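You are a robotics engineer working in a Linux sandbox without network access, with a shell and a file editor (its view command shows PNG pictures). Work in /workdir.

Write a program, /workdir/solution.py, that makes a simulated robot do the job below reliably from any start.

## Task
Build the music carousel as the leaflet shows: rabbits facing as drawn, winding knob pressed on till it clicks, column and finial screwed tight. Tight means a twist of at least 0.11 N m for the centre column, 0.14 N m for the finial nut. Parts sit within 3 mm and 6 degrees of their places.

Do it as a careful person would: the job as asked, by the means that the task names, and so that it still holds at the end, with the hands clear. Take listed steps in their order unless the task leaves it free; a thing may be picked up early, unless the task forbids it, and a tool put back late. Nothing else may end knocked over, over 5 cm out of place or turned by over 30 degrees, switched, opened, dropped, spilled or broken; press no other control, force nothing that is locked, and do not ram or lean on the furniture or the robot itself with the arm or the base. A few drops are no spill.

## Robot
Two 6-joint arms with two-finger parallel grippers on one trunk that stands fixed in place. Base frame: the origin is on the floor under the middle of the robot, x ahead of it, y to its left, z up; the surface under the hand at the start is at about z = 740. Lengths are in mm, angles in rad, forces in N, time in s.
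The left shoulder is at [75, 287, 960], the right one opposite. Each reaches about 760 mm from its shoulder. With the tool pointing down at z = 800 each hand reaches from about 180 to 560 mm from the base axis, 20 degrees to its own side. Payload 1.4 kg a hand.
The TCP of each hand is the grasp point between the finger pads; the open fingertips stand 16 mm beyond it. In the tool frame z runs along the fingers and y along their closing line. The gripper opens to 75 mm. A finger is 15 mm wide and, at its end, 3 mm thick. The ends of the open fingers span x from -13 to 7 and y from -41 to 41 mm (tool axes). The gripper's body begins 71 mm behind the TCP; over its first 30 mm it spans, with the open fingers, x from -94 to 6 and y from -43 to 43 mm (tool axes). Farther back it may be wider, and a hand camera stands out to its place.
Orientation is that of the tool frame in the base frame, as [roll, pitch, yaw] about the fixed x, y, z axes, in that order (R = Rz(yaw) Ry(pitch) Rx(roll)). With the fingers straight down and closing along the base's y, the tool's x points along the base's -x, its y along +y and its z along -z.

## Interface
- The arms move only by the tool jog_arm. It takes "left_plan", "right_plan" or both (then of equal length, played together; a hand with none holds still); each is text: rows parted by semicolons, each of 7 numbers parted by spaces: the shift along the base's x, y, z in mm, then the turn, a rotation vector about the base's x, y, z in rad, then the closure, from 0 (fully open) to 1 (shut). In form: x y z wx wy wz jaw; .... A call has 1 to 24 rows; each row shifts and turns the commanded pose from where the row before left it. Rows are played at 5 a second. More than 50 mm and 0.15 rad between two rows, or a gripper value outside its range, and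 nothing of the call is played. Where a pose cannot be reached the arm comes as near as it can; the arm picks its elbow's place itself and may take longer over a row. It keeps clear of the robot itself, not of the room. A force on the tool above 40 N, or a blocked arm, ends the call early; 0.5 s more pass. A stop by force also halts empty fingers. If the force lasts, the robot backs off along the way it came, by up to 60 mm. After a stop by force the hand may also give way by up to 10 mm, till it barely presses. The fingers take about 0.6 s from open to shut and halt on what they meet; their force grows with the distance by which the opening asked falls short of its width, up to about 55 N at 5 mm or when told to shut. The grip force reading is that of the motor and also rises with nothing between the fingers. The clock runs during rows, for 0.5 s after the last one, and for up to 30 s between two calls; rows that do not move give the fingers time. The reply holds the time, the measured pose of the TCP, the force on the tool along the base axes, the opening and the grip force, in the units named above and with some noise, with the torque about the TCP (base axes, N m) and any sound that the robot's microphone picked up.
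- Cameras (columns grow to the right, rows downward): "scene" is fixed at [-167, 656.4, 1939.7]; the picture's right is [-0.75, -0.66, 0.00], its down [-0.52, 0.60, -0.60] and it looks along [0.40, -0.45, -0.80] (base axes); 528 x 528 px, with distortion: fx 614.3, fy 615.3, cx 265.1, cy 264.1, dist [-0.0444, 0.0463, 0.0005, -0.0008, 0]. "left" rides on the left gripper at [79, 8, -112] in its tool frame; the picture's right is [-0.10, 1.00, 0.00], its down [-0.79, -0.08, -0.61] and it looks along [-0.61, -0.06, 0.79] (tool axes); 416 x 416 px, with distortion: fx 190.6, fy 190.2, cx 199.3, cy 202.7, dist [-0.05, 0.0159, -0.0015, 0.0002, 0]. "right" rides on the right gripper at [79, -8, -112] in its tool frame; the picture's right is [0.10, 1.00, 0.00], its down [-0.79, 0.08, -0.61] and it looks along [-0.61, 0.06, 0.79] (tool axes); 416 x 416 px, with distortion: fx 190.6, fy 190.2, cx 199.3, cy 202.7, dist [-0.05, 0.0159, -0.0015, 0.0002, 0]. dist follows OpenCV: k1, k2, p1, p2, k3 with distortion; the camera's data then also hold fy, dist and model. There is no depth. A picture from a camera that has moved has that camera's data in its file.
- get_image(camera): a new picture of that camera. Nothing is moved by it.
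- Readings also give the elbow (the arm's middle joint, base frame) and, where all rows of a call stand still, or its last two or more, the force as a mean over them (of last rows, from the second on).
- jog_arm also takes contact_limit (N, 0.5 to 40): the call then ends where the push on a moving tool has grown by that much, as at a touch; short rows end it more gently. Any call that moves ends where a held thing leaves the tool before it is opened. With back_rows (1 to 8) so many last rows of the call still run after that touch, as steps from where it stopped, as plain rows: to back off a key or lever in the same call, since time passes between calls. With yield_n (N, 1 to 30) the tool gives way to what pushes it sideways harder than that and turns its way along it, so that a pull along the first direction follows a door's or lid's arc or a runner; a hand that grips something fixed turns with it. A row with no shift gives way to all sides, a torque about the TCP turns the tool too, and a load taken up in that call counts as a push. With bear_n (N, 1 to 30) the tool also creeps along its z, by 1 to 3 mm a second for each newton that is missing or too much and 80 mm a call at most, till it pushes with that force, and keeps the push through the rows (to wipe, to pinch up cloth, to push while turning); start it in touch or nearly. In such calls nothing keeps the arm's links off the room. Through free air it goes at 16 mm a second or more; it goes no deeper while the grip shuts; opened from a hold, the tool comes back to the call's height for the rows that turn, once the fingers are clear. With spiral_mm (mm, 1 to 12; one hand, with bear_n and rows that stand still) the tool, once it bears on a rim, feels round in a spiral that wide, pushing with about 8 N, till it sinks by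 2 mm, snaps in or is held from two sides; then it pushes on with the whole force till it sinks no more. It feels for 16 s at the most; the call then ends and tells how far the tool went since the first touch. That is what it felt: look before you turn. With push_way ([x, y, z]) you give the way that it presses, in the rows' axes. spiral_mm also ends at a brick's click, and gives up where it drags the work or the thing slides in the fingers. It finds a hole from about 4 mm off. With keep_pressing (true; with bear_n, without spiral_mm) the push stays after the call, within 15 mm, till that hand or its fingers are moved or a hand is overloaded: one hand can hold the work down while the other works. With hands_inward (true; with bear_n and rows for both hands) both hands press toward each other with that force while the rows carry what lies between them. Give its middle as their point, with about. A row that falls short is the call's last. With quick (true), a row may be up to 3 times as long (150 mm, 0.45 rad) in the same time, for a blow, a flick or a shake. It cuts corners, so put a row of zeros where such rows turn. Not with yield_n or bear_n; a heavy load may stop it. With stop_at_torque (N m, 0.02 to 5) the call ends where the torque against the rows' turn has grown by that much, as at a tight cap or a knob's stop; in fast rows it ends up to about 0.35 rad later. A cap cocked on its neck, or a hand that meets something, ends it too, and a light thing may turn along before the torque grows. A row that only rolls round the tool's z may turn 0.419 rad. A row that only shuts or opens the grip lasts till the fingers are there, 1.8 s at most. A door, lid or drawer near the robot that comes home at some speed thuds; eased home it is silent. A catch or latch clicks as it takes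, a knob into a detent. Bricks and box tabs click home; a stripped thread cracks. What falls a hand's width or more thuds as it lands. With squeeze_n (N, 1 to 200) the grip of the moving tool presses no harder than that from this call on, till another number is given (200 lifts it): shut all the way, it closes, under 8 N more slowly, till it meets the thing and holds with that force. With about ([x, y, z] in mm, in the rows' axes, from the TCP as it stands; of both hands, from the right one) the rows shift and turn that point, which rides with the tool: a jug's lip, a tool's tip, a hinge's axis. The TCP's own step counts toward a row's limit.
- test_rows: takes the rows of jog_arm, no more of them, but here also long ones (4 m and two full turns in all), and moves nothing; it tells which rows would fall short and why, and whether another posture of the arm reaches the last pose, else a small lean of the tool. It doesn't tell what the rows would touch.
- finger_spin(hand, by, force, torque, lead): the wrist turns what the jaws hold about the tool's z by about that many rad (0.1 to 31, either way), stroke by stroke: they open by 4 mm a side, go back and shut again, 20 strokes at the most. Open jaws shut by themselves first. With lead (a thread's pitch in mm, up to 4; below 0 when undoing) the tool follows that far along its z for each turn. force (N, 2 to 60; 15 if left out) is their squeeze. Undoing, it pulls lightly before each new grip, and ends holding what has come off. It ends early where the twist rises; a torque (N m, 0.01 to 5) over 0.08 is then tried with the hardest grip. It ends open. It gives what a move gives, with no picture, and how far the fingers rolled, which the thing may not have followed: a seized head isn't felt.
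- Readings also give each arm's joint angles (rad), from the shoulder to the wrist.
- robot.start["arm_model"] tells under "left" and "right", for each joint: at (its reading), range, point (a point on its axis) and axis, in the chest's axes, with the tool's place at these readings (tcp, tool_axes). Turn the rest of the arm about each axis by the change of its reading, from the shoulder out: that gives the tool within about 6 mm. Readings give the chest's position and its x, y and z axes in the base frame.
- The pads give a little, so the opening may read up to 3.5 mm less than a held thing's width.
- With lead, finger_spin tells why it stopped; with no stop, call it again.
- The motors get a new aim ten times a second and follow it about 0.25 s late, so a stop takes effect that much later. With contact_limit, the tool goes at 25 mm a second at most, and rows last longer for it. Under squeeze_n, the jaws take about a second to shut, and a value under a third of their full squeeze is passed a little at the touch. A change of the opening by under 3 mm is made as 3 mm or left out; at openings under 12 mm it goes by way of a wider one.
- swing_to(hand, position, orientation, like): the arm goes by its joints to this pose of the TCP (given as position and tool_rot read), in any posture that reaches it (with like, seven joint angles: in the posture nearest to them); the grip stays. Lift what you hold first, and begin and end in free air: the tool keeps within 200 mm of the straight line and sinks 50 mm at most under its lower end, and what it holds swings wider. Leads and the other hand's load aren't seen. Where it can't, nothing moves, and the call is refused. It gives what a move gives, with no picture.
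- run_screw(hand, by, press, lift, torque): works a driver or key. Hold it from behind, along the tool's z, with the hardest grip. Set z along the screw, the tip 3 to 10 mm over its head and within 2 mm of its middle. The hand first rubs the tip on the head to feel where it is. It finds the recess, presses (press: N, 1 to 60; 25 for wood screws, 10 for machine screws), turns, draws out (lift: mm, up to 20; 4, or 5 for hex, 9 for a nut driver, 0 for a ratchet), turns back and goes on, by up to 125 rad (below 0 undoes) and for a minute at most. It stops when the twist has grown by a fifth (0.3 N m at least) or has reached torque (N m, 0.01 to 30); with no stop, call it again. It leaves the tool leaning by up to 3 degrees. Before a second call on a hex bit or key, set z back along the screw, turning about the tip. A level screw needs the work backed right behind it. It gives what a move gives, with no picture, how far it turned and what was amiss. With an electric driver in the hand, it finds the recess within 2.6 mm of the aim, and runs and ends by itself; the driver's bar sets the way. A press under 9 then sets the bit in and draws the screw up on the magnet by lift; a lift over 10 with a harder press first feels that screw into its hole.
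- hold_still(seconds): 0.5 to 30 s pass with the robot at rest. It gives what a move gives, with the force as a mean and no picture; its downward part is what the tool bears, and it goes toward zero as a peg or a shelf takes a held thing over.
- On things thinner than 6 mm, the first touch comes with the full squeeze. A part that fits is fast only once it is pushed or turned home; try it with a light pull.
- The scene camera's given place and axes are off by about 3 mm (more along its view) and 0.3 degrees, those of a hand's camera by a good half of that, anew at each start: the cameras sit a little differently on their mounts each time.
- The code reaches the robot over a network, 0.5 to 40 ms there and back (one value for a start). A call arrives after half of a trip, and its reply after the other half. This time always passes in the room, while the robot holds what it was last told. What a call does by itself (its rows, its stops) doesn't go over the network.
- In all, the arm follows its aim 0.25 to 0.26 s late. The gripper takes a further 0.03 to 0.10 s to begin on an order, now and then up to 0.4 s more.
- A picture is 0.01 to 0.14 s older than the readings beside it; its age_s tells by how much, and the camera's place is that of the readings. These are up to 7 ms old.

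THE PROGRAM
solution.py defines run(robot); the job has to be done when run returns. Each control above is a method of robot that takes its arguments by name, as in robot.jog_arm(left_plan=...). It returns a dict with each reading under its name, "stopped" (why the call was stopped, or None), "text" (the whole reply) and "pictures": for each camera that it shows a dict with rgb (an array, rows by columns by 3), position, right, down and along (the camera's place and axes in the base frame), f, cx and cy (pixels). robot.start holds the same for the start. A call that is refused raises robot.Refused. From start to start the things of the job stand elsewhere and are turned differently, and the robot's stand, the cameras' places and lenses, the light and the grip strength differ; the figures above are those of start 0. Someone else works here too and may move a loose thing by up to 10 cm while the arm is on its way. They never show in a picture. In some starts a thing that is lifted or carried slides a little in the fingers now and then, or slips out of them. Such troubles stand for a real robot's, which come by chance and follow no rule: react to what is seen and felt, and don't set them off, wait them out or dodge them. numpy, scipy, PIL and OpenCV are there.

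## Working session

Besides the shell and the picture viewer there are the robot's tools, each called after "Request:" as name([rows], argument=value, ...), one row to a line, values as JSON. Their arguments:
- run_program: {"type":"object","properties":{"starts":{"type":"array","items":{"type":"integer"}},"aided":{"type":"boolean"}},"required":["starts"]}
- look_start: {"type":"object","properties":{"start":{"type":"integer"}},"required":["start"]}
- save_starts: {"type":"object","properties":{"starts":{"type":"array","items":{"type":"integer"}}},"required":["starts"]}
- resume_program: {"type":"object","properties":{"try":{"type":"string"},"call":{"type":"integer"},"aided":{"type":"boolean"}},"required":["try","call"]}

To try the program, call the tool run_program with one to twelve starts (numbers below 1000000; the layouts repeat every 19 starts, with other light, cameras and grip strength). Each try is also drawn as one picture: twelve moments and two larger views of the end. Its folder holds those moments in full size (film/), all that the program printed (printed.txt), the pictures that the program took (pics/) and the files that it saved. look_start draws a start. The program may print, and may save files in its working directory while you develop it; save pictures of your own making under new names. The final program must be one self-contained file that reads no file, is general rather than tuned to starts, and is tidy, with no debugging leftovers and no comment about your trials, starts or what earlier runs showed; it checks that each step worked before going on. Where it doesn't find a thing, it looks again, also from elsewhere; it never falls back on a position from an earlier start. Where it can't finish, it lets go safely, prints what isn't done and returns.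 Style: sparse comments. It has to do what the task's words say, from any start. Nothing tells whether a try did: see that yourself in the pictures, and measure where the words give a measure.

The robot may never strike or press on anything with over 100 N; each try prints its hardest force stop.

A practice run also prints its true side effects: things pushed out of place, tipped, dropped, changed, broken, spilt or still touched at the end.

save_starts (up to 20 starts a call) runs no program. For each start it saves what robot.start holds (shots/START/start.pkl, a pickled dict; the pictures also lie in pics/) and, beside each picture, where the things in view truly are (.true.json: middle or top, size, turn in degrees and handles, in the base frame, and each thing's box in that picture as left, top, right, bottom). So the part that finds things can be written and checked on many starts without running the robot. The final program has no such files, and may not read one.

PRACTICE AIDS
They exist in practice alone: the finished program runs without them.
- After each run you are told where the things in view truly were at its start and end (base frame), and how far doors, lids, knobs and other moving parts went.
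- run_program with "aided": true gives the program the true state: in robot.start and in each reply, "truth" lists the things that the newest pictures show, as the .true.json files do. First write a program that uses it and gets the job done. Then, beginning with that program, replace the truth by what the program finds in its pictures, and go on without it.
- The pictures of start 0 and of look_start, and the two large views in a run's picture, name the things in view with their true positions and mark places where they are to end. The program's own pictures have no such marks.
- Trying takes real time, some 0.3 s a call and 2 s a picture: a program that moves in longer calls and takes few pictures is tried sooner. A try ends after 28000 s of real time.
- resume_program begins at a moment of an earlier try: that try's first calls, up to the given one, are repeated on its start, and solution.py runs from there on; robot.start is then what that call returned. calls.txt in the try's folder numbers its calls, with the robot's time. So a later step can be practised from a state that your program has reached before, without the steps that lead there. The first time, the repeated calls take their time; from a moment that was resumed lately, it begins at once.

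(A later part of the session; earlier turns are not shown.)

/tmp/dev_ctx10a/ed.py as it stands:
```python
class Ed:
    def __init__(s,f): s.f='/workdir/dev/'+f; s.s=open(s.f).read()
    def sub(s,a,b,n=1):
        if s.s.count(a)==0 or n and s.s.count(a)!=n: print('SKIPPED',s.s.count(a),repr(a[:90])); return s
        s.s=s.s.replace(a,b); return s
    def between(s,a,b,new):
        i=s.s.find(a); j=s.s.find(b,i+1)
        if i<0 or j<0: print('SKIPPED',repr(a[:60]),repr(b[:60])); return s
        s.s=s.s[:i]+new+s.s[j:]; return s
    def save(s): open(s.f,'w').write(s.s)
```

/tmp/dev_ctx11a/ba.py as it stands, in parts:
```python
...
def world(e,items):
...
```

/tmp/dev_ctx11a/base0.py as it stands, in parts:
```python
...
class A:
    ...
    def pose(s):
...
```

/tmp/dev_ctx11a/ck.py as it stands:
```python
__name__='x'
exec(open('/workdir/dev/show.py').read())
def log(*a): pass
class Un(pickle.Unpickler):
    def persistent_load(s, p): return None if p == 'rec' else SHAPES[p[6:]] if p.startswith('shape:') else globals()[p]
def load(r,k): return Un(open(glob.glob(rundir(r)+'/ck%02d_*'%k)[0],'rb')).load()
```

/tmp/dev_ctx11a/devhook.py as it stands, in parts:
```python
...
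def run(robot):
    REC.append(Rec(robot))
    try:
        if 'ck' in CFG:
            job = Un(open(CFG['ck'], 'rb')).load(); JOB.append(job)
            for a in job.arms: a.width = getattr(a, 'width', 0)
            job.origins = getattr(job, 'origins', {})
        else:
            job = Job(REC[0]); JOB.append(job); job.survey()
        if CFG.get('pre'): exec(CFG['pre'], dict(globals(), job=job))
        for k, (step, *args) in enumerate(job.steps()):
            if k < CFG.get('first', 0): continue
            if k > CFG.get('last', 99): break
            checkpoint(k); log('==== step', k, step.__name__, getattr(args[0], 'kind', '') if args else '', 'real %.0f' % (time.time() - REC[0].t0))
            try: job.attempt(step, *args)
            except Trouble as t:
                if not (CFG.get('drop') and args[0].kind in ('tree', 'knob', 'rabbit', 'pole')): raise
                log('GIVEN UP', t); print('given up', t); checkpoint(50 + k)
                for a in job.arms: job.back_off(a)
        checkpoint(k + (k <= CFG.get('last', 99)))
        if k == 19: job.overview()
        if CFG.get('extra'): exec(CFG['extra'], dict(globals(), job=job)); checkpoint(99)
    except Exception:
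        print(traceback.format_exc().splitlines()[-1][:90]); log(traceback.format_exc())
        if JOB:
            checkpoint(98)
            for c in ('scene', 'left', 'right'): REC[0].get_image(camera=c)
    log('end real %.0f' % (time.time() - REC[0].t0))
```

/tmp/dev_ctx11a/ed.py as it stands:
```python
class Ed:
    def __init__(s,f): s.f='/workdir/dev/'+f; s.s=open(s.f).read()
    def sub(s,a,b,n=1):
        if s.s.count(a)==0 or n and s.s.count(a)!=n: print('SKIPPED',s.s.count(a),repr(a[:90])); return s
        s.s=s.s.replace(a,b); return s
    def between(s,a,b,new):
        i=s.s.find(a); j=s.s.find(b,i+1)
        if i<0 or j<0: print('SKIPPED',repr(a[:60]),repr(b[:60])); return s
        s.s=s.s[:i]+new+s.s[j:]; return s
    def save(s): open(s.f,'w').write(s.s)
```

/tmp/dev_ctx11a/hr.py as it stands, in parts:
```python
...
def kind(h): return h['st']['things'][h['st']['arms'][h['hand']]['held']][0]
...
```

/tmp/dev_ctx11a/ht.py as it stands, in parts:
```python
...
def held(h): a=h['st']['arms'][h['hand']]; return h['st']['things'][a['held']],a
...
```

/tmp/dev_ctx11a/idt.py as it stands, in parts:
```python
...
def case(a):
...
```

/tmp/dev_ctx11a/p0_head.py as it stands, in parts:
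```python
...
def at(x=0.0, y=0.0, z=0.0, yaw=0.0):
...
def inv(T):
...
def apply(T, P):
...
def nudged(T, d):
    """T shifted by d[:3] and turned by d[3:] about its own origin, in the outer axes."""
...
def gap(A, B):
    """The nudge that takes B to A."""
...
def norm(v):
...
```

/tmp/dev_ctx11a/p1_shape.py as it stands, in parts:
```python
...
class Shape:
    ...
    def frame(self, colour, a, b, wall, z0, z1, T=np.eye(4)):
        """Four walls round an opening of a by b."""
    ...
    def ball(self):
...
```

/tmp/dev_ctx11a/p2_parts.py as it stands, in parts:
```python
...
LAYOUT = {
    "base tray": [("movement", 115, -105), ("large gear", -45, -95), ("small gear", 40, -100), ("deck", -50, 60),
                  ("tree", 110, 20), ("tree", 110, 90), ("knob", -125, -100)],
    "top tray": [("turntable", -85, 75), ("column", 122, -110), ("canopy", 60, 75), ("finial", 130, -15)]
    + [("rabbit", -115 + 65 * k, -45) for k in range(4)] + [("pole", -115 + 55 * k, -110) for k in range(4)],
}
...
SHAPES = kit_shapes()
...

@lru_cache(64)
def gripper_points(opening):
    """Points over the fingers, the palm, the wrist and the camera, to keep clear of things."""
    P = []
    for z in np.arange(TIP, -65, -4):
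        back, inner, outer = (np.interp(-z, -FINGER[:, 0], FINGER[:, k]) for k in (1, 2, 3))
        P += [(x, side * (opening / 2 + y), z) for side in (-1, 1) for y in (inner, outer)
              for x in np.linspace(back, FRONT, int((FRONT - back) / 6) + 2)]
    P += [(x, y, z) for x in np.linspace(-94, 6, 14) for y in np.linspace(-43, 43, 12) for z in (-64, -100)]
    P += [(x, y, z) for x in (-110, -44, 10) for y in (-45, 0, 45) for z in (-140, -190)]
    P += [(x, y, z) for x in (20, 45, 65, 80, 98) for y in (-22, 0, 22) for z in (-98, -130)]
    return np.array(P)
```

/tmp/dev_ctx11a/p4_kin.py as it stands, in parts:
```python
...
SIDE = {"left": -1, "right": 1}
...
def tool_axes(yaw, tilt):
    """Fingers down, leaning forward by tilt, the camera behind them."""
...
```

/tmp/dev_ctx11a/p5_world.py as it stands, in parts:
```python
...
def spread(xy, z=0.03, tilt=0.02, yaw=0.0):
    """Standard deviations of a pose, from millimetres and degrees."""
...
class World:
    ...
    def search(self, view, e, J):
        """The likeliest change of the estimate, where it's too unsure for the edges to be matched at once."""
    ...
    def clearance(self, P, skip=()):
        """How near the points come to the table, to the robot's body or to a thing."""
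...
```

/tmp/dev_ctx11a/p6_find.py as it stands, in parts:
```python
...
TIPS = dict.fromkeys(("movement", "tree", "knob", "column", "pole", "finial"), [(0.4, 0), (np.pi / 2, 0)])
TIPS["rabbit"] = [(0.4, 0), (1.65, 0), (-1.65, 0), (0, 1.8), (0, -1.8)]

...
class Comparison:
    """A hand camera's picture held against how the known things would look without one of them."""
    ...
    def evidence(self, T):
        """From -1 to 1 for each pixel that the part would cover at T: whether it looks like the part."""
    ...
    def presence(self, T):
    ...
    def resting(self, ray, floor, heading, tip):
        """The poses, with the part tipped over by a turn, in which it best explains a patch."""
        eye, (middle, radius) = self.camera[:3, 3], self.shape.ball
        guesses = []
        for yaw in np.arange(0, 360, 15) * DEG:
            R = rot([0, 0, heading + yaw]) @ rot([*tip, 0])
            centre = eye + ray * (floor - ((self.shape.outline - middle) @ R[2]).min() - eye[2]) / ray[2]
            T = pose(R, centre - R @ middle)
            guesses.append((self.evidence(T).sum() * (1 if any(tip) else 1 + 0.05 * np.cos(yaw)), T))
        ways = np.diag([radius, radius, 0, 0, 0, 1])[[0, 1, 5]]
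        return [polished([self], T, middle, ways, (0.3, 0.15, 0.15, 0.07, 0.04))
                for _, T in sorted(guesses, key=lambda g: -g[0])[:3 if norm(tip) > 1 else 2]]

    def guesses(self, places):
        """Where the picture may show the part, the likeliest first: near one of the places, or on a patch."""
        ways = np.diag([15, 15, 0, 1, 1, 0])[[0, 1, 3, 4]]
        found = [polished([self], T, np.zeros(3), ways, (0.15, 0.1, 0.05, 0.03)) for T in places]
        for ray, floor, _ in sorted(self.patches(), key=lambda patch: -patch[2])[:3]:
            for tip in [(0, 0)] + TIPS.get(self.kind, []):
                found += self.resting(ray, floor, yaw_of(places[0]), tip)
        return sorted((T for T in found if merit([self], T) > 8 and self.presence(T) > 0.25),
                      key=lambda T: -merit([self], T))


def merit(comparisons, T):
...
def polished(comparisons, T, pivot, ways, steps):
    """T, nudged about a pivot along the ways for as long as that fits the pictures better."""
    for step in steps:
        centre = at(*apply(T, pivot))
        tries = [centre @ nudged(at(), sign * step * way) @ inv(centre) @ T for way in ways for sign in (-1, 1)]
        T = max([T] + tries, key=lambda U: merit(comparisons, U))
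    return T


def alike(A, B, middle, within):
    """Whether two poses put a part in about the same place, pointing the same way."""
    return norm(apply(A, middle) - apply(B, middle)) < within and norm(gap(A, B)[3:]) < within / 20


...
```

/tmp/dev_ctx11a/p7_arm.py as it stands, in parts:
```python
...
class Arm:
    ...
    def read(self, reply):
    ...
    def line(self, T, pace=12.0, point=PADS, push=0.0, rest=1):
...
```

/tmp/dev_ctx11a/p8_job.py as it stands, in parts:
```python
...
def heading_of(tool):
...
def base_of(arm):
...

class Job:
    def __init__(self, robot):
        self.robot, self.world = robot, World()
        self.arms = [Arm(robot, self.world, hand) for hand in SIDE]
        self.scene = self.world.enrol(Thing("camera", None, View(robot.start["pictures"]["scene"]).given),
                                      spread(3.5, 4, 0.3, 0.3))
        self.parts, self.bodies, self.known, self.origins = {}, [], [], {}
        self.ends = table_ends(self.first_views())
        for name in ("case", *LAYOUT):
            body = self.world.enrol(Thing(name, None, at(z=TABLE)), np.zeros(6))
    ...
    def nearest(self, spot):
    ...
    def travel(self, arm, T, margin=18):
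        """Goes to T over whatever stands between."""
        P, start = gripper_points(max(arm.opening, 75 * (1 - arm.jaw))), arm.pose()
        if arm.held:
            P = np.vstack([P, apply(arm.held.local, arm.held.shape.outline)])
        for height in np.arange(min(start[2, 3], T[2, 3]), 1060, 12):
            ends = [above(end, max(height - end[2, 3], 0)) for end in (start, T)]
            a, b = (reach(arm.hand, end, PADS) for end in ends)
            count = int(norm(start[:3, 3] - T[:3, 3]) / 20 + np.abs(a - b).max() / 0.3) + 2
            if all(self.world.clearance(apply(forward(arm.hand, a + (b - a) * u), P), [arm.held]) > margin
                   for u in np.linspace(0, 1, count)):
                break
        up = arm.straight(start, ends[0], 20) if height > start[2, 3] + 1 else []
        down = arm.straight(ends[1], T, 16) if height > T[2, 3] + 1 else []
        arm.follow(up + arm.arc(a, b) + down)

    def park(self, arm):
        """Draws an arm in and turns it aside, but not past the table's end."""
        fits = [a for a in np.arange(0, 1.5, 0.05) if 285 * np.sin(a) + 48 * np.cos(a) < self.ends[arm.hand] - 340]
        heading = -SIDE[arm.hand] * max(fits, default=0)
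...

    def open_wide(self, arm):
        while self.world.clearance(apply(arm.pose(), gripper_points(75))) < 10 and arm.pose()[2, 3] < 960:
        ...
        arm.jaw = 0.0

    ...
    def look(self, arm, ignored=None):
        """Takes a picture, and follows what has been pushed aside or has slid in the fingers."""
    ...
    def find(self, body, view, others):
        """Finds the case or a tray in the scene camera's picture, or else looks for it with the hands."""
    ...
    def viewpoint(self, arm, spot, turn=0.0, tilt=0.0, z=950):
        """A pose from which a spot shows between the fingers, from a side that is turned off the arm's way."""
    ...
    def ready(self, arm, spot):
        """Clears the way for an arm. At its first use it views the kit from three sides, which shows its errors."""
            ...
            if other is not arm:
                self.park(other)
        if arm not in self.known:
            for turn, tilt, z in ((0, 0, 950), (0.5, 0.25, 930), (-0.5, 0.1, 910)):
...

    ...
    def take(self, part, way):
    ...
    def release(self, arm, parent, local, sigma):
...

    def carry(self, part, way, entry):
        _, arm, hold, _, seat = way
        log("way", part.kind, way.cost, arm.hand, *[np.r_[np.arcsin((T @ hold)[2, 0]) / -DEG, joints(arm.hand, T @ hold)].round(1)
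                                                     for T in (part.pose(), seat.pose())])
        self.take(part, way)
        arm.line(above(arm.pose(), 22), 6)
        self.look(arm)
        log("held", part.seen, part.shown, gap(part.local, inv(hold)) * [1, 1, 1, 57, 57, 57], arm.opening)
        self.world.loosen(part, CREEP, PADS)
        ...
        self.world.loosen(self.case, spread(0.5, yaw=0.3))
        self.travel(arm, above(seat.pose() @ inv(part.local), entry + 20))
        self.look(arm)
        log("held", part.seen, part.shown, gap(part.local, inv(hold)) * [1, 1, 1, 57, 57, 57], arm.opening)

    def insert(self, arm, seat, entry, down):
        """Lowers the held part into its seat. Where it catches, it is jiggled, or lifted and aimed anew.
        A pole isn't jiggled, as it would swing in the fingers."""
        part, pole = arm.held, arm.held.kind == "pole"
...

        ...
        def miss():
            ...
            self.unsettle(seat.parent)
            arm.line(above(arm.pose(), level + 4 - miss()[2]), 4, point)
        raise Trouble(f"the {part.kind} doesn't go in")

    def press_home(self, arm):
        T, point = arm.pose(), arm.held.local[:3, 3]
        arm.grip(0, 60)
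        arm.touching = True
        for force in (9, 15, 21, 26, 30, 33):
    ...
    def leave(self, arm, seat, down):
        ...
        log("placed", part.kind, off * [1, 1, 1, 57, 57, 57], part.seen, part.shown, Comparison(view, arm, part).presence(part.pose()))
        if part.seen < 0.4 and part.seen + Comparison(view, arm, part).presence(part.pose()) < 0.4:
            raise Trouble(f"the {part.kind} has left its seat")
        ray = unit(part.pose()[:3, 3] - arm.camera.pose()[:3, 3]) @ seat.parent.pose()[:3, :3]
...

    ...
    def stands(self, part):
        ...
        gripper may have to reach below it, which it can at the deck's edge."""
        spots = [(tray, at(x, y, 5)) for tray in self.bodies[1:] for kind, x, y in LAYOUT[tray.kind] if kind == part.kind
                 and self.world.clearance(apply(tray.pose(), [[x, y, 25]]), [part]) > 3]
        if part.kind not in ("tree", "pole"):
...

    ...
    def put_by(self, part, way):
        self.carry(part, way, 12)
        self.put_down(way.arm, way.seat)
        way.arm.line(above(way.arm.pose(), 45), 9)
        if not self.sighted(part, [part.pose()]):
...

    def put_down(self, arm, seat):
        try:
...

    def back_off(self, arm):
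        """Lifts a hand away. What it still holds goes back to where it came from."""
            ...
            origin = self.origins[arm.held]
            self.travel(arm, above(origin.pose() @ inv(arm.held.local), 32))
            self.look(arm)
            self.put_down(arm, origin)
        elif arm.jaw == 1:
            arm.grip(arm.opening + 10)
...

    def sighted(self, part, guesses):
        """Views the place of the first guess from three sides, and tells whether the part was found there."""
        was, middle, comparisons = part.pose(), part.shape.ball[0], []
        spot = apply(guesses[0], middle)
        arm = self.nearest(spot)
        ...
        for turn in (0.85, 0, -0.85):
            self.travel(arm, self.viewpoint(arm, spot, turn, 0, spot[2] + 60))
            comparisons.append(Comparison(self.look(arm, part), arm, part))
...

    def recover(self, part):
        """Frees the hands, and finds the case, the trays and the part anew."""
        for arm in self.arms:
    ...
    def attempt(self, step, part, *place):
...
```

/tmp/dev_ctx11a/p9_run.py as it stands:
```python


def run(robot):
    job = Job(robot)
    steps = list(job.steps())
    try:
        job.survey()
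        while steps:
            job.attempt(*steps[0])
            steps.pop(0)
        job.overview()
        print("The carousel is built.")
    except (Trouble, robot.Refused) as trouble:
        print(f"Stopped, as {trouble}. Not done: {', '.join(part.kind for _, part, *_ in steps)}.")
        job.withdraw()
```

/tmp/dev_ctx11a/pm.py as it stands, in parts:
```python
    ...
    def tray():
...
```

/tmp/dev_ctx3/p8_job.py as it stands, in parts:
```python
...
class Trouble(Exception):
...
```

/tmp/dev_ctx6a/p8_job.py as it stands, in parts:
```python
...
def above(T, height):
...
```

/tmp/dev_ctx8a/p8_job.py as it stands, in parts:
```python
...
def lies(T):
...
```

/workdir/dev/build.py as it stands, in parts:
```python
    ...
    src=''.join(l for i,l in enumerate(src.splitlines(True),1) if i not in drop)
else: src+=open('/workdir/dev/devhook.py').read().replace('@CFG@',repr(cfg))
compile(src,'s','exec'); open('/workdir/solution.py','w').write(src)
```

```bash
cd /workdir && cat > /tmp/e1.py <<'E'
import sys; sys.path.insert(0,'dev')
from ed import Ed
e=Ed('p2_parts.py')
e.between('@lru_cache(64)\ndef gripper_points','    P = []','''def box_points(low, high, step):
    """Points over the bottom and the sides of a box in the tool frame."""
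    P = np.array(list(product(*(np.linspace(a, b, int((b - a) / step) + 2) for a, b in zip(low, high)))))
    return P[(P == high).any(1) | (P == low)[:, :2].any(1)]


@lru_cache(64)
def gripper_points(opening):
    """Points over the fingers, the palm, the wrist and the camera, to keep clear of things."""
''')
e.between('    P += [(x, y, z) for x in np.linspace(-94, 6, 14)','    return np.array(P)','''    P += [(x, y, z) for x in (-110, -44, 10) for y in (-45, 0, 45) for z in (-140, -190)]
''')
e.sub('    return np.array(P)','''    return np.vstack([P, box_points((-94, -43, -100), (6, 43, -64), 6), box_points((6, -10, -130), (66, 10, -108), 8),
                      box_points((66, -24, -142), (106, 24, -100), 8)])''')
e.save()

e=Ed('p6_find.py')
e.sub('''        tries = [centre @ nudged(at(), sign * step * way) @ inv(centre) @ T for way in ways for sign in (-1, 1)]
        T = max([T] + tries, key=lambda U: merit(comparisons, U))
    return T''','''        tries = [centre @ nudged(at(), sign * step * way) @ inv(centre) @ T for way in ways for sign in (-1, 1)]
        T = max([T] + tries, key=lambda U: merit(comparisons, U))
    return T''')
e.save()

e=Ed('p8_job.py')
e.sub('''        for height in np.arange(min(start[2, 3], T[2, 3]), 1060, 12):
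''','''        for height in np.arange(min(start[2, 3], T[2, 3], 1050), 1060, 12):
''')
e.between('    def park(self, arm):','    def open_wide','''    def park(self, arm, raised=False):
        """Draws an arm in and turns it aside, but not past the table's end. Where that is little, it can be raised."""
        fits = [a for a in np.arange(0, 1.5, 0.05) if 285 * np.sin(a) + 48 * np.cos(a) < self.ends[arm.hand] - 340]
        heading = -SIDE[arm.hand] * max(fits, default=0)
        tilt, z = (0.75, 1150) if raised and abs(heading) < 0.5 else (0, 985)
        T = pose(tool_axes(heading, tilt), base_of(arm) + [175 * np.cos(heading), 175 * np.sin(heading), z])
        if norm(gap(T, arm.pose())[:3]) > 35:
            self.travel(arm, T)

''')
e.sub('''                self.park(other)
''','''                self.park(other, raised=True)
''')
e.sub('''        self.take(part, way)
        arm.line(above(arm.pose(), 22), 6)
        self.look(arm)
''','''        self.take(part, way)
        self.lift(arm)
        self.look(arm)
''')
e.sub('''        self.travel(arm, above(seat.pose() @ inv(part.local), entry + 20))
        self.look(arm)
        log("held"''','''        self.hover(arm, seat, entry + 20)
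        log("held"''')
e.sub('''    def carry(self, part, way, entry):
''','''    def lift(self, arm):
        """Lifts what a hand has taken. A part that lies under something is first drawn out."""
        part, start = arm.held, arm.pose()
        if not lies(part.pose()):
            return arm.line(above(start, 22), 6)
        P = apply(part.pose(), part.shape.outline)
        shifts = [np.array([r * np.cos(a), r * np.sin(a), 0]) for r in (8, 16, 26) for a in np.arange(12) * np.pi / 6]
        free = (d for d in [np.zeros(3)] + shifts
                if all(self.world.clearance(P + d + [0, 0, h], [part]) > 0.15 * norm(d) for h in (6, 10, 15, 22)))
        start = at(*next(free, np.zeros(3))) @ start
        arm.line(above(start, 1), 4)
        arm.line(above(start, 20), 5)
        if gap(arm.pose(), start)[2] < 9:
            self.release(arm, None, part.pose(), spread(2, 2, 2, 4))
            raise Trouble(f"the {part.kind} is caught")

    def hover(self, arm, seat, height):
        """Holds a part over a seat and looks. The deck hides the case, so that is first viewed from under it."""
        for ahead in (80, 0) if arm.held.kind == "deck" else (0,):
            T = above(seat.pose() @ inv(arm.held.local), height)
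            self.travel(arm, at(*apply(at(yaw=heading_of(T)), [ahead, 0, 0])) @ T)
            self.look(arm)

    def carry(self, part, way, entry):
''')
e.sub('''            arm.line(above(arm.pose(), level + 4 - miss()[2]), 4, point)
''','''            arm.line(above(arm.pose(), level + 4 - miss()[2]), 4, point)
            if pole and seat.parent.kind == "turntable":
                self.hover(arm, self.origins[part], 32)
            if part.kind in ("pole", "deck") and level > entry - 8:
                level = entry
                self.hover(arm, seat, entry + 20)
''')
e.sub('''        A pole isn't jiggled, as it would swing in the fingers."""''','''        A pole isn't jiggled, as it swings in the fingers; after a touch it is viewed against its tray."""''')
e.sub('''        self.put_down(way.arm, way.seat)
        way.arm.line''','''        self.insert(way.arm, way.seat, 13, 5)
        self.set_free(way.arm, way.seat)
        way.arm.line''')
e.between('    def put_down(self, arm, seat):','    def back_off','''    def set_free(self, arm, seat):
        self.release(arm, seat.parent, seat.local, spread(2, 0.5, 1, 4))

''')
e.sub('''            self.travel(arm, above(origin.pose() @ inv(arm.held.local), 32))
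            self.look(arm)
            self.put_down(arm, origin)
''','''            self.hover(arm, origin, 32)
            try:
                self.insert(arm, origin, 13, 5)
            finally:
                if arm.held:
                    self.set_free(arm, origin)
''')
e.sub('''        was, middle, comparisons = part.pose(), part.shape.ball[0], []
''','''        was, (middle, radius), comparisons = part.pose(), part.shape.ball, []
''')
e.sub('''self.viewpoint(arm, spot, turn, 0, spot[2] + 60))''','''self.viewpoint(arm, spot, turn, 0, spot[2] + 35 + max(0.9 * radius, 25)))''')
e.sub('''        spots = [(tray, at(x, y, 5)) for tray in self.bodies[1:] for kind, x, y in LAYOUT[tray.kind] if kind == part.kind
                 and self.world.clearance(apply(tray.pose(), [[x, y, 25]]), [part]) > 3]''','''        spots = [(tray, at(x, y, 5)) for tray in self.bodies[1:] for kind, x, y in LAYOUT[tray.kind]
                 if kind == part.kind and self.world.clearance(apply(tray.pose(), [[x, y, 25]]), [part]) > 3]''')
e.save()
E
python /tmp/e1.py; python - <<'E'
exec(open('/workdir/dev/ck.py').read())
print(len(gripper_points(30)))
for k in SHAPES: print(k, round(SHAPES[k].ball[1]))
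E
python dev/idt.py 031_start122 2>&1 | cut -c1-200
```

```text
1880
base tray 219
top tray 219
case 129
movement 39
small gear 31
large gear 42
deck 121
tree 29
knob 18
turntable 83
column 50
rabbit 29
pole 34
canopy 87
finial 19
31_start122 deck 111 old False | new False | true None 24s
31_start122 deck 149 old False | new False | true None 24s
31_start122 deck 172 old False | new False | true None 14s
31_start122 deck 189 old False | new False | true None 16s
31_start122 deck 201 old False | new False | true None 20s
31_start122 deck 214 old False | new False | true None 13s
31_start122 deck 247 old False | new False | true None 21s
31_start122 deck 262 old [575, -29, 759], 5 | new err [575.9 -29.4 760. ] lean 6 yaw -175 xz 0.1 | true None 15s
31_start122 deck 276 old [549, -32, 772], 7 | new False | true None 25s
31_start122 deck 290 old [535, -27, 771], 15 | new err [535.3 -28.  771.5] lean 15 yaw -93 xz 0.3 | true None 23s
31_start122 tree 335 old [ 479, -125, 756], 91 | new err [ 479.8 -125.4  756.1] lean 91 yaw 2 xz -0.1 | true None 11s
31_start122 tree 362 old [367, -92, 755], 86 | new err [367.2 -93.  755.7] lean 86 yaw -1 xz -0.1 | true None 8s
31_start122 tree 387 old [ 379, -142, 757], 106 | new err [ 379.4 -142.7  757.5] lean 106 yaw -178 xz -0.1 | true None 8s
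31_start122 tree 418 old [367 , -95. , 756], 91 | new err [367.3 -95.  756. ] lean 92 yaw 35 xz -0.1 | true None 7s
31_start122 tree 466 old [ 476, -104, 769 ], 12 | new err [ 477.  -104.8  769.9] lean 13 yaw 124 xz 0.0 | true None 8s
31_start122 rabbit 771 old [359, -96, 768. ], 0 | new err [360.  -96.4 768. ] lean 0 yaw -2 xz -0.0 | true None 19s
31_start122 rabbit 835 old [361 , -96 , 768], 1 | new err [361.6 -96.3 768.3] lean 2 yaw 118 xz 0.0 | true None 17s
```

```bash
cd /workdir && python dev/idt.py 030_start57 030_start63 2>&1 | cut -c1-170 > /tmp/idt_old.txt; cat > /tmp/e2.py <<'E'
import sys; sys.path.insert(0,'dev')
from ed import Ed
e=Ed('p6_find.py')
e.between('''    for step in steps:
        centre = at(*apply(T, pivot))''','\n\ndef alike','''    best = merit(comparisons, T)
    for step, way in product(steps, ways):
        centre = at(*apply(T, pivot))
        for sign in (-1, 1):
            U = centre @ nudged(at(), sign * step * way) @ inv(centre) @ T
            if (fit := merit(comparisons, U)) > best:
                best, T = fit, U
                break
    return T
''')
e.sub('''            guesses.append((self.evidence(T).sum() * (1 if any(tip) else 1 + 0.05 * np.cos(yaw)), T))
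''','''            guesses.append((self.evidence(T).sum() if yaw or any(tip) else np.inf, T))
''')
e.sub('''[:3 if norm(tip) > 1 else 2]]''','''[:2 if 0 < norm(tip) < 1 else 3]]''')
e.save()
E
python /tmp/e2.py; python --version; python dev/idt.py 031_start122 2>&1 | cut -c1-200; wc -l /tmp/idt_old.txt
```

```text
Still running in the background as job /tmp/bash_jobs.1000/66f740470183 (pid 12328).
```

```bash
cat /tmp/bash_jobs.1000/66f740470183/stdout | cut -c1-150; cat /tmp/bash_jobs.1000/66f740470183/stderr | tail -5; cd /workdir; (python dev/idt.py 030_start57 030_start63 2>&1 | cut -c1-170 > /tmp/idt_new.txt &) ; sleep 1; cut -c1-160 /tmp/idt_old.txt | head -5
```

```text
Python 3.13.15
31_start122 deck 111 old False | new False | true None 19s
31_start122 deck 149 old False | new False | true None 20s
31_start122 deck 172 old False | new False | true None 14s
31_start122 deck 189 old False | new False | true None 18s
31_start122 deck 201 old False | new False | true None 15s
31_start122 deck 214 old False | new False | true None 11s
31_start122 deck 247 old False | new False | true None 20s
31_start122 deck 262 old [575, -29, 759], 5 | new False | true None 16s
31_start122 deck 276 old [549, -32, 772], 7 | new False | true None 18s
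31_start122 deck 290 old [535, -27, 771], 15 | new err [552.5 -17.9 763.5] lean 10 yaw 2 xz -0.0 | true None 16s
31_start122 tree 335 old [ 479, -125, 756], 91 | new err [ 479.8 -125.4  756.1] lean 91 yaw 2 xz -0.1 | true None 7s
31_start122 tree 362 old [367, -92, 755], 86 | new err [367.2 -93.  755.7] lean 86 yaw -1 xz -0.1 | true None 7s
31_start122 tree 387 old [ 379, -142, 757], 106 | new err [ 379.4 -142.8  757.5] lean 107 yaw -147 xz 0.4 | true None 7s
31_start122 tree 418 old [367 , -95. , 756], 91 | new err [367.3 -95.  756. ] lean 91 yaw 33 xz -0.1 | true None 5s
31_start122 tree 466 old [ 476, -104, 769 ], 12 | new err [ 477.  -104.8  769.9] lean 12 yaw 142 xz 0.1 | true None 6s
31_start122 rabbit 771 old [359, -96, 768. ], 0 | new err [360.  -96.4 768. ] lean 0 yaw -2 xz -0.0 | true None 15s
31_start122 rabbit 835 old [361 , -96 , 768], 1 | new err [361.6 -96.3 768.3] lean 2 yaw 118 xz 0.0 | true None 14s
84 /tmp/idt_old.txt
030_start57 movement 53 old [368, 224, 773], 0 | new err [-0.8  0.2  0.4] lean 0 yaw -83 xz -0.0 | true ([375, 220, 773], 0, -82.0) 13s
030_start57 large gear 98 old [358, 385, 752], 1 | new err [0.4 1.5 1.2] lean 1 yaw -108 xz 0.0 | true ([364, 381, 752], 0, -82.0) 4s
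030_start57 small gear 155 old [363, 301, 753], 0 | new err [1.1 2.5 0.8] lean 0 yaw -91 xz -0.0 | true ([369, 297, 752], 0, -82.0) 3s
030_start57 deck 206 old [506, 409 , 758], 0 | new err [-0.7  1.3  2.7] lean 0 yaw -82 xz -0.0 | true ([513, 405, 756], 0, -82.0) 25s
030_start57 tree 259 old [481, 226, 768], 0 | new err [ 0.8  1.5 -0.6] lean 0 yaw -107 xz -0.0 | true ([487, 223, 770], 0, -86.0) 9s
```

```bash
cd /workdir && V=1 python dev/idt.py 031_start122:290,111 2>&1 | cut -c1-170; grep -n "guesses\|sighted\|TROUBLE" runs/031_start122/log.txt | cut -c1-220 | head -40
```

```text
31_start122 deck 111 old False | new False | true None 37s
  guess [543. -68. 742.] 10 106 1132.7 1031.9 [0.88 0.41 0.53] [0.5  0.13 0.08]
  guess [557. -22. 752.] 13 -56 1861.0 1610.2 [0.11 0.96 0.82] [0.2  0.17 0.04]
  guess [571. -37. 737.] 14 123 914.0 831.8 [0.65 0.69 0.87] [0.39 0.12 0.03]
31_start122 deck 290 old [535, -27, 771], 15 | new err [552.5 -17.9 763.5] lean 10 yaw 2 xz -0.0 | true None 35s
  guess [555.  -2. 754.] 11 111 1926.4 1708.8 [0.51 0.7  0.82] [0.24 0.19 0.09]
  guess [553. -18. 763.] 10 2 2620.3 2290.7 [0.87 0.7  0.55] [0.38 0.2  0.06]
  guess [557.  -8. 758.] 7 4 2037.3 1645.7 [0.8  0.5  0.35] [0.32 0.11 0.03]
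77:[98 141s] TROUBLE the deck has slipped out
83:[105 157s] guesses [(array([556., -68., 753.]), 0), (array([564., -77., 753.]), 0)]
87:[111 172s] sighted deck False
88:[113 190s] guesses []
89:[122 213s] guesses []
90:[126 227s] guesses []
91:[130 240s] guesses []
92:[134 253s] guesses []
93:[136 258s] guesses []
94:[138 263s] guesses []
95:[141 275s] guesses [(array([535., -86., 753.]), 0)]
101:[149 298s] sighted deck False
102:[153 322s] guesses []
103:[156 334s] guesses []
104:[159 344s] guesses []
105:[163 357s] guesses []
108:[165 363s] guesses [(array([509.,  60., 759.]), 6)]
110:[172 382s] sighted deck False
113:[175 404s] guesses []
114:[177 410s] guesses []
115:[181 422s] guesses [(array([568., -38., 753.]), 0), (array([572., -33., 753.]), 0)]
119:[189 443s] sighted deck False
120:[193 467s] guesses [(array([572., -13., 753.]), 0)]
124:[201 488s] sighted deck False
125:[205 511s] guesses []
126:[208 521s] guesses [(array([ 532., -162.,  851.]), 18)]
128:[214 536s] sighted deck False
129:[216 550s] guesses []
130:[218 555s] guesses []
131:[220 560s] guesses []
132:[222 566s] guesses []
133:[224 571s] guesses []
134:[226 576s] guesses []
135:[228 580s] guesses []
136:[230 585s] guesses []
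137:[232 589s] guesses []
138:[234 594s] guesses []
139:[236 599s] guesses []
140:[236 599s] TROUBLE the deck can't be found
144:[241 612s] guesses [(array([555., -45., 753.]), 0), (array([555., -27., 753.]), 0)]
```

```bash
cd /workdir && sed -n 70,87p runs/031_start122/log.txt | cut -c1-200; RAW=1 python dev/show.py 031_start122 1 3 0 103 105 107 109 111 290
```

```text
[90 132s]   settle [1.61 0.32 1.06]
[91 132s]   settle [1.33 0.28 0.71]
[92 133s]   settle [ 0.34 -0.47 -0.06]
[93 133s] align [0.77 0.12 0.59]
[95 135s] grip 24.9 25.7 [ 0.15  0.38 -0.29 -0.25  0.06  0.14] 0.8
[97 137s] held 0.63 355.64 [ 0.13  0.32 -0.22 -0.2  -0.03  0.23] 24.9
[98 141s] >> jog_arm stopped in row 11 (right hand): the held thing left the tool; the commanded pose is now the measured one ['stopped in row 11 (right hand): the held thing left the tool; the comman
[98 141s] TROUBLE the deck has slipped out
[103 151s] check case 294.28 251.21
[103 151s] check base tray 294.48 249.06
[103 151s] check top tray 1072.72 907.27
[105 157s] poor base tray 281.35 124.12
[105 157s]   stays base tray 124.12 122.75 280.28 [ 0.16 -0.11 -0.   -0.    0.   -0.18]
[105 157s] guesses [(array([556., -68., 753.]), 0), (array([564., -77., 753.]), 0)]
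[111 172s]   guess [548. -70. 743.] 13 112 1158.01 1029.86 [0.64 0.39 0.65] [0.44 0.1  0.09]
[111 172s]   guess [544. -62. 740.] 10 106 901.72 823.0 [0.94 0.31 0.57] [0.56 0.08 0.09]
[111 172s]   guess [549. -60. 739.] 10 -73 897.44 795.42 [0.97 0.32 0.64] [0.49 0.1  0.08]
[111 172s] sighted deck False
[103, 105, 107, 109, 111, 290]
```

View /workdir/v/a.png

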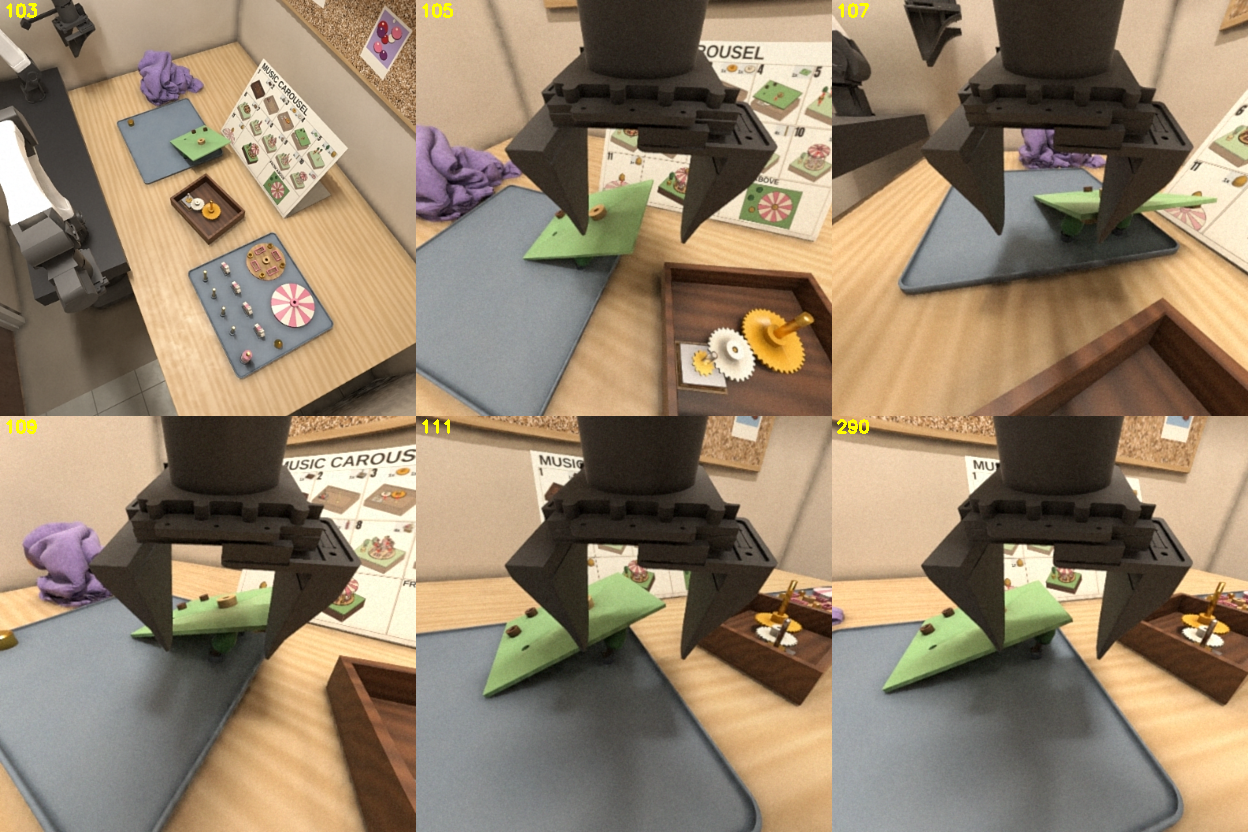

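```bash
cd /workdir && sleep 420; python - <<'E'
import re
a=open('/tmp/idt_old.txt').read().splitlines(); b=open('/tmp/idt_new.txt').read().splitlines()
print(len(a),len(b))
def err(l):
    m=re.search(r'new (False|err \[(.*?)\] lean (\d+) yaw (-?\d+))',l)
    import numpy as np
    return None if m[1]=='False' else (round(float(np.linalg.norm([float(x) for x in m[2].split()])),1),int(m[3]),int(m[4]))
for x,y in zip(a,b):
    p,q=err(x),err(y)
    if (p is None)!=(q is None) or p and (abs(p[0]-q[0])>1.2 or abs(p[1]-q[1])>5 or ('rabbit' in x or 'deck' in x or 'turnt' in x or 'movem' in x) and abs((p[2]-q[2]+180)%360-180)>8): print(x[:30],p,q,y[y.find('| true'):])
E
```

```text
84 62
030_start57 pole 1145 old [ 41 (1.5, 2, -105) (3.3, 3, -116) | true ([365, 25, 840], 0, -33.0) 9sTraceback (most recent call last):
  File "<stdin>", line 9, in <module>
  File "<stdin>", line 7, in err
TypeError: 'NoneType' object is not subscriptable
```

```bash
cd /workdir && while pgrep -f idt.py >/dev/null; do sleep 5; done; cat > /tmp/cmp.py <<'E'
import re,numpy as np
a=[l for l in open('/tmp/idt_old.txt').read().splitlines() if l.startswith('030')]; b=[l for l in open('/tmp/idt_new.txt').read().splitlines() if l.startswith('030')]
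print(len(a),len(b))
def err(l):
    m=re.search(r'new (False|err \[(.*?)\] lean (\d+) yaw (-?\d+))',l)
    return None if not m or m[1]=='False' else (round(float(np.linalg.norm([float(x) for x in m[2].split()])),1),int(m[3]),int(m[4]))
for x,y in zip(a,b):
    p,q=err(x),err(y)
    if (p is None)!=(q is None) or p and (abs(p[0]-q[0])>1.2 or abs(p[1]-q[1])>5 or ('rabbit' in x or 'deck' in x or 'turnt' in x or 'movem' in x) and abs((p[2]-q[2]+180)%360-180)>8): print(x[:30],p,q,y[y.find('| true'):])
E
python /tmp/cmp.py; grep -v ^030 /tmp/idt_new.txt | head -5
```

```text
84 84
030_start57 pole 1145 old [ 41 (1.5, 2, -105) (3.3, 3, -116) | true ([365, 25, 840], 0, -33.0) 9s
```

```bash
cd /workdir && python - <<'E'
import sys; sys.path.insert(0,'dev')
from ed import Ed
e=Ed('p6_find.py')
e.sub('''TIPS["rabbit"] =''','''TIPS["deck"] = [(0.26, 0), (-0.26, 0), (0, 0.22), (0, -0.22)]
TIPS["rabbit"] =''')
e.save()
E
timeout 560 python dev/idt.py 031_start122:111,149,189,262,276,290 2>&1 | cut -c1-170
```

```text
31_start122 deck 111 old False | new err [529.3 -60.  785.6] lean 20 yaw -86 xz 0.3 | true None 55s
31_start122 deck 149 old False | new err [531.9 -65.2 785.4] lean 20 yaw -87 xz 0.3 | true None 57s
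31_start122 deck 189 old False | new err [528.8 -48.  781.6] lean 17 yaw -94 xz 0.3 | true None 45s
31_start122 deck 262 old [575, -29, 759], 5 | new err [529.6 -45.2 780.1] lean 16 yaw -92 xz 0.3 | true None 39s
31_start122 deck 276 old [549, -32, 772], 7 | new err [529.4 -43.  779.8] lean 16 yaw -92 xz 0.3 | true None 47s
31_start122 deck 290 old [535, -27, 771], 15 | new err [526.5 -44.2 780.7] lean 16 yaw -93 xz 0.3 | true None 47s
```

```bash
cd /workdir && cat > /tmp/e3.py <<'E'
import sys; sys.path.insert(0,'dev')
from ed import Ed
e=Ed('p6_find.py')
e.sub('''TIPS["deck"] =''','''TIPS.update(dict.fromkeys(("large gear", "small gear", "turntable", "canopy"), [(0.3, 0), (0.2, 0.2)]))
TIPS["deck"] =''')
e.sub('''TIPS.get(self.kind, [])''','''TIPS[self.kind]''')
e.save()
e=Ed('p8_job.py')
e.sub('''        if part.seen < 0.4 and part.seen + Comparison(view, arm, part).presence(part.pose()) < 0.4:
''','''        if not shows(view, arm, part):
''')
e.sub('''class Job:
''','''def shows(view, arm, part):
    """Whether a hand's last picture shows a part where it's thought to be, by its edges or by its colours."""
    return part.seen > 0.4 or part.seen + Comparison(view, arm, part).presence(part.pose()) > 0.4


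class Job:
''')
e.sub('''    def recover(self, part):
''','''    def undone(self, case):
        """Views the carousel from three sides, and gives the steps of the figures that are no longer on it."""
        spot, found = case.pose()[:3, 3], {}
        arm = self.nearest(spot)
        self.ready(arm, spot)
        self.open_wide(arm)
        for turn in (0.85, 0, -0.85):
            self.travel(arm, self.viewpoint(arm, spot, turn, 0, 910))
            view = self.look(arm)
            for part in self.parts["tree"] + self.parts["rabbit"] + self.parts["pole"]:
                if part.shown > 12:
                    found[part] = found.get(part) or shows(view, arm, part)
            log("inspect", [(p.kind[0], round(p.shown), round(float(p.seen), 2), bool(found.get(p, 1))) for p in found])
        return [step for step in self.steps() if not found.get(step[1], True)]

    def recover(self, part):
''')
e.save()
e=Ed('p9_run.py')
e.sub('''    steps = list(job.steps())
''','''    steps, inspected = list(job.steps()), False
''')
e.sub('''        while steps:
''','''        while steps:
            if steps[0][1].kind == "canopy" and not inspected:
                steps, inspected = job.attempt(job.undone, job.case) + steps, True
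''')
e.save()
e=Ed('devhook.py')
e.sub('''            try: job.attempt(step, *args)
''','''            if k == 18:
                for s in job.attempt(job.undone, job.case): log('REDO', s[1].kind); print('redo', s[1].kind); job.attempt(*s)
            try: job.attempt(step, *args)
''')
e.save()
E
python /tmp/e3.py; ls runs/031_start119/ck* | xargs -n1 basename | tr '\n' ' '; grep -n "==== step 1[2-7]\|TROUBLE\|sighted" runs/031_start119/log.txt | cut -c1-160
```

```text
ck00_4.pkl ck01_30.pkl ck02_52.pkl ck03_74.pkl ck04_97.pkl ck05_123.pkl ck06_146.pkl ck07_175.pkl ck08_211.pkl ck09_240.pkl ck10_344.pkl ck11_369.pkl ck12_393.pkl ck13_418.pkl ck14_733.pkl ck15_774.pkl ck16_807.pkl ck17_834.pkl ck98_1440.pkl 12:[13 32s] TROUBLE the case isn't where it was
276:[393 635s] ==== step 12 mount rabbit real 1254
294:[418 680s] ==== step 13 mount rabbit real 1346
305:[431 706s] TROUBLE the rabbit has slipped out
319:[444 737s] sighted rabbit (array([ 478.6 , -409.56,  753.4 ]), np.float64(97.89409369486653))
343:[473 819s] sighted rabbit (array([ 531.09, -257.51,  749.91]), np.float64(90.19018451412568))
359:[494 880s] TROUBLE the right arm doesn't get to where it should
373:[505 908s] sighted rabbit (array([401.26, -79.14, 793.86]), np.float64(89.00519160563805))
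477:[599 1090s] TROUBLE the rabbit doesn't go in
490:[611 1121s] sighted rabbit (array([285.28,  61.14, 794.12]), np.float64(88.44908529751041))
537:[666 1243s] sighted rabbit (array([242.52, -67.68, 811.91]), np.float64(0.8333517847975018))
582:[712 1340s] sighted rabbit (array([388.05, 279.67, 768.  ]), np.float64(2.127097461245344))
599:[733 1386s] ==== step 14 mount pole real 2828
604:[737 1400s] TROUBLE the pole isn't where it was
616:[747 1425s] sighted pole (array([ 385.28, -193.39,  779.38]), np.float64(8.644982884067714))
639:[774 1474s] ==== step 15 mount pole real 2975
665:[807 1520s] ==== step 16 mount pole real 3070
684:[834 1560s] ==== step 17 mount pole real 3143
729:[888 1632s] TROUBLE the pole has left its seat
738:[899 1660s] sighted pole False
745:[907 1681s] sighted pole False
757:[923 1724s] sighted pole False
767:[935 1754s] sighted pole False
772:[943 1777s] sighted pole False
779:[957 1814s] sighted pole False
782:[965 1835s] sighted pole False
796:[998 1918s] sighted pole False
803:[1008 1948s] sighted pole False
814:[1028 1985s] TROUBLE the pole can't be found
824:[1038 2009s] sighted pole False
831:[1046 2032s] sighted pole False
842:[1066 2086s] sighted pole False
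849:[1074 2108s] sighted pole False
856:[1088 2146s] sighted pole False
870:[1121 2229s] sighted pole False
874:[1134 2268s] sighted pole False
879:[1144 2296s] sighted pole False
889:[1162 2326s] TROUBLE the pole can't be found
899:[1172 2349s] sighted pole False
906:[1180 2370s] sighted pole False
913:[1188 2391s] sighted pole False
923:[1206 2436s] sighted pole False
929:[1214 2458s] sighted pole False
936:[1228 2497s] sighted pole False
950:[1261 2581s] sighted pole False
958:[1279 2623s] sighted pole False
965:[1291 2645s] TROUBLE the pole can't be found
975:[1302 2669s] sighted pole False
982:[1310 2690s] sighted pole False
988:[1318 2711s] sighted pole False
998:[1332 2747s] sighted pole False
1005:[1344 2776s] sighted pole False
1011:[1352 2798s] sighted pole False
1018:[1366 2835s] sighted pole False
1031:[1399 2918s] sighted pole False
1038:[1413 2955s] sighted pole False
1048:[1423 2986s] sighted pole False
1057:[1440 3023s] TROUBLE the pole can't be found
```

```bash
cd /workdir && python dev/build.py from=031_start119:13 last=18
```

```text
resume 031_start119 call 418
```

Request:
resume_program(try="031_start119", call=418)

```text
start 119: the program ran to its end; ended at 1538 s after 412 calls; force stops 0; side effects: none; picture: runs/032_start119/film.png
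truly, at the start (base frame, mm): music box case middle [560.0, 14.0, 785.0], turned -103.0 degrees; clockwork movement middle [387.0, 236.0, 773.0], turned -93.0 degrees; small gear middle [397.0, 311.0, 752.0], turned -93.0 degrees; large gear middle [407.0, 395.0, 752.0], turned -93.0 degrees; carousel deck middle [562.0, 391.0, 756.0], turned -93.0 degrees; carousel turntable middle [582.0, -225.0, 754.0], turned -89.0 degrees; little tree middle [512.0, 233.0, 769.0], turned -93.0 degrees; little tree middle [582.0, 229.0, 769.0], turned -93.0 degrees; wooden rabbit middle [462.0, -196.0, 768.0], turned -89.0 degrees; brass pole middle [397.0, -197.0, 779.0], turned -89.0 degrees; wooden rabbit middle [463.0, -261.0, 768.0], turned -89.0 degrees; brass pole middle [397.0, -252.0, 779.0], turned -89.0 degrees; wooden rabbit middle [463.0, -326.0, 768.0], turned -89.0 degrees; brass pole middle [398.0, -307.0, 779.0], turned -89.0 degrees; wooden rabbit middle [464.0, -391.0, 768.0], turned -89.0 degrees; brass pole middle [399.0, -362.0, 779.0], turned -89.0 degrees
truly, at the end (base frame, mm): music box case middle [357.0, -13.0, 785.0], turned -102.0 degrees; carousel deck middle [357.0, -13.0, 789.0], turned -102.0 degrees; carousel turntable middle [353.0, -33.0, 809.0], turned -102.0 degrees; little tree middle [390.0, 56.0, 813.0], turned -132.0 degrees; little tree middle [421.0, 27.0, 813.0], turned -136.0 degrees; wooden rabbit middle [318.0, -25.0, 829.0], turned -102.0 degrees; brass pole middle [380.0, -74.0, 840.0], turned -59.0 degrees; wooden rabbit middle [345.0, -68.0, 829.0], turned -12.0 degrees; brass pole middle [394.0, -6.0, 840.0], turned -55.0 degrees; wooden rabbit middle [388.0, -41.0, 829.0], turned 78.0 degrees; brass pole middle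 [326.0, 8.0, 840.0], turned -28.0 degrees; wooden rabbit middle [361.0, 2.0, 829.0], turned 168.0 degrees; brass pole middle [312.0, -60.0, 840.0], turned 2.0 degrees; striped canopy middle [352.0, -33.0, 887.0], turned -102.0 degrees; winding knob middle [341.0, 50.0, 801.0], turned -163.0 degrees; centre column middle [353.0, -33.0, 867.0], turned -12.0 degrees
```

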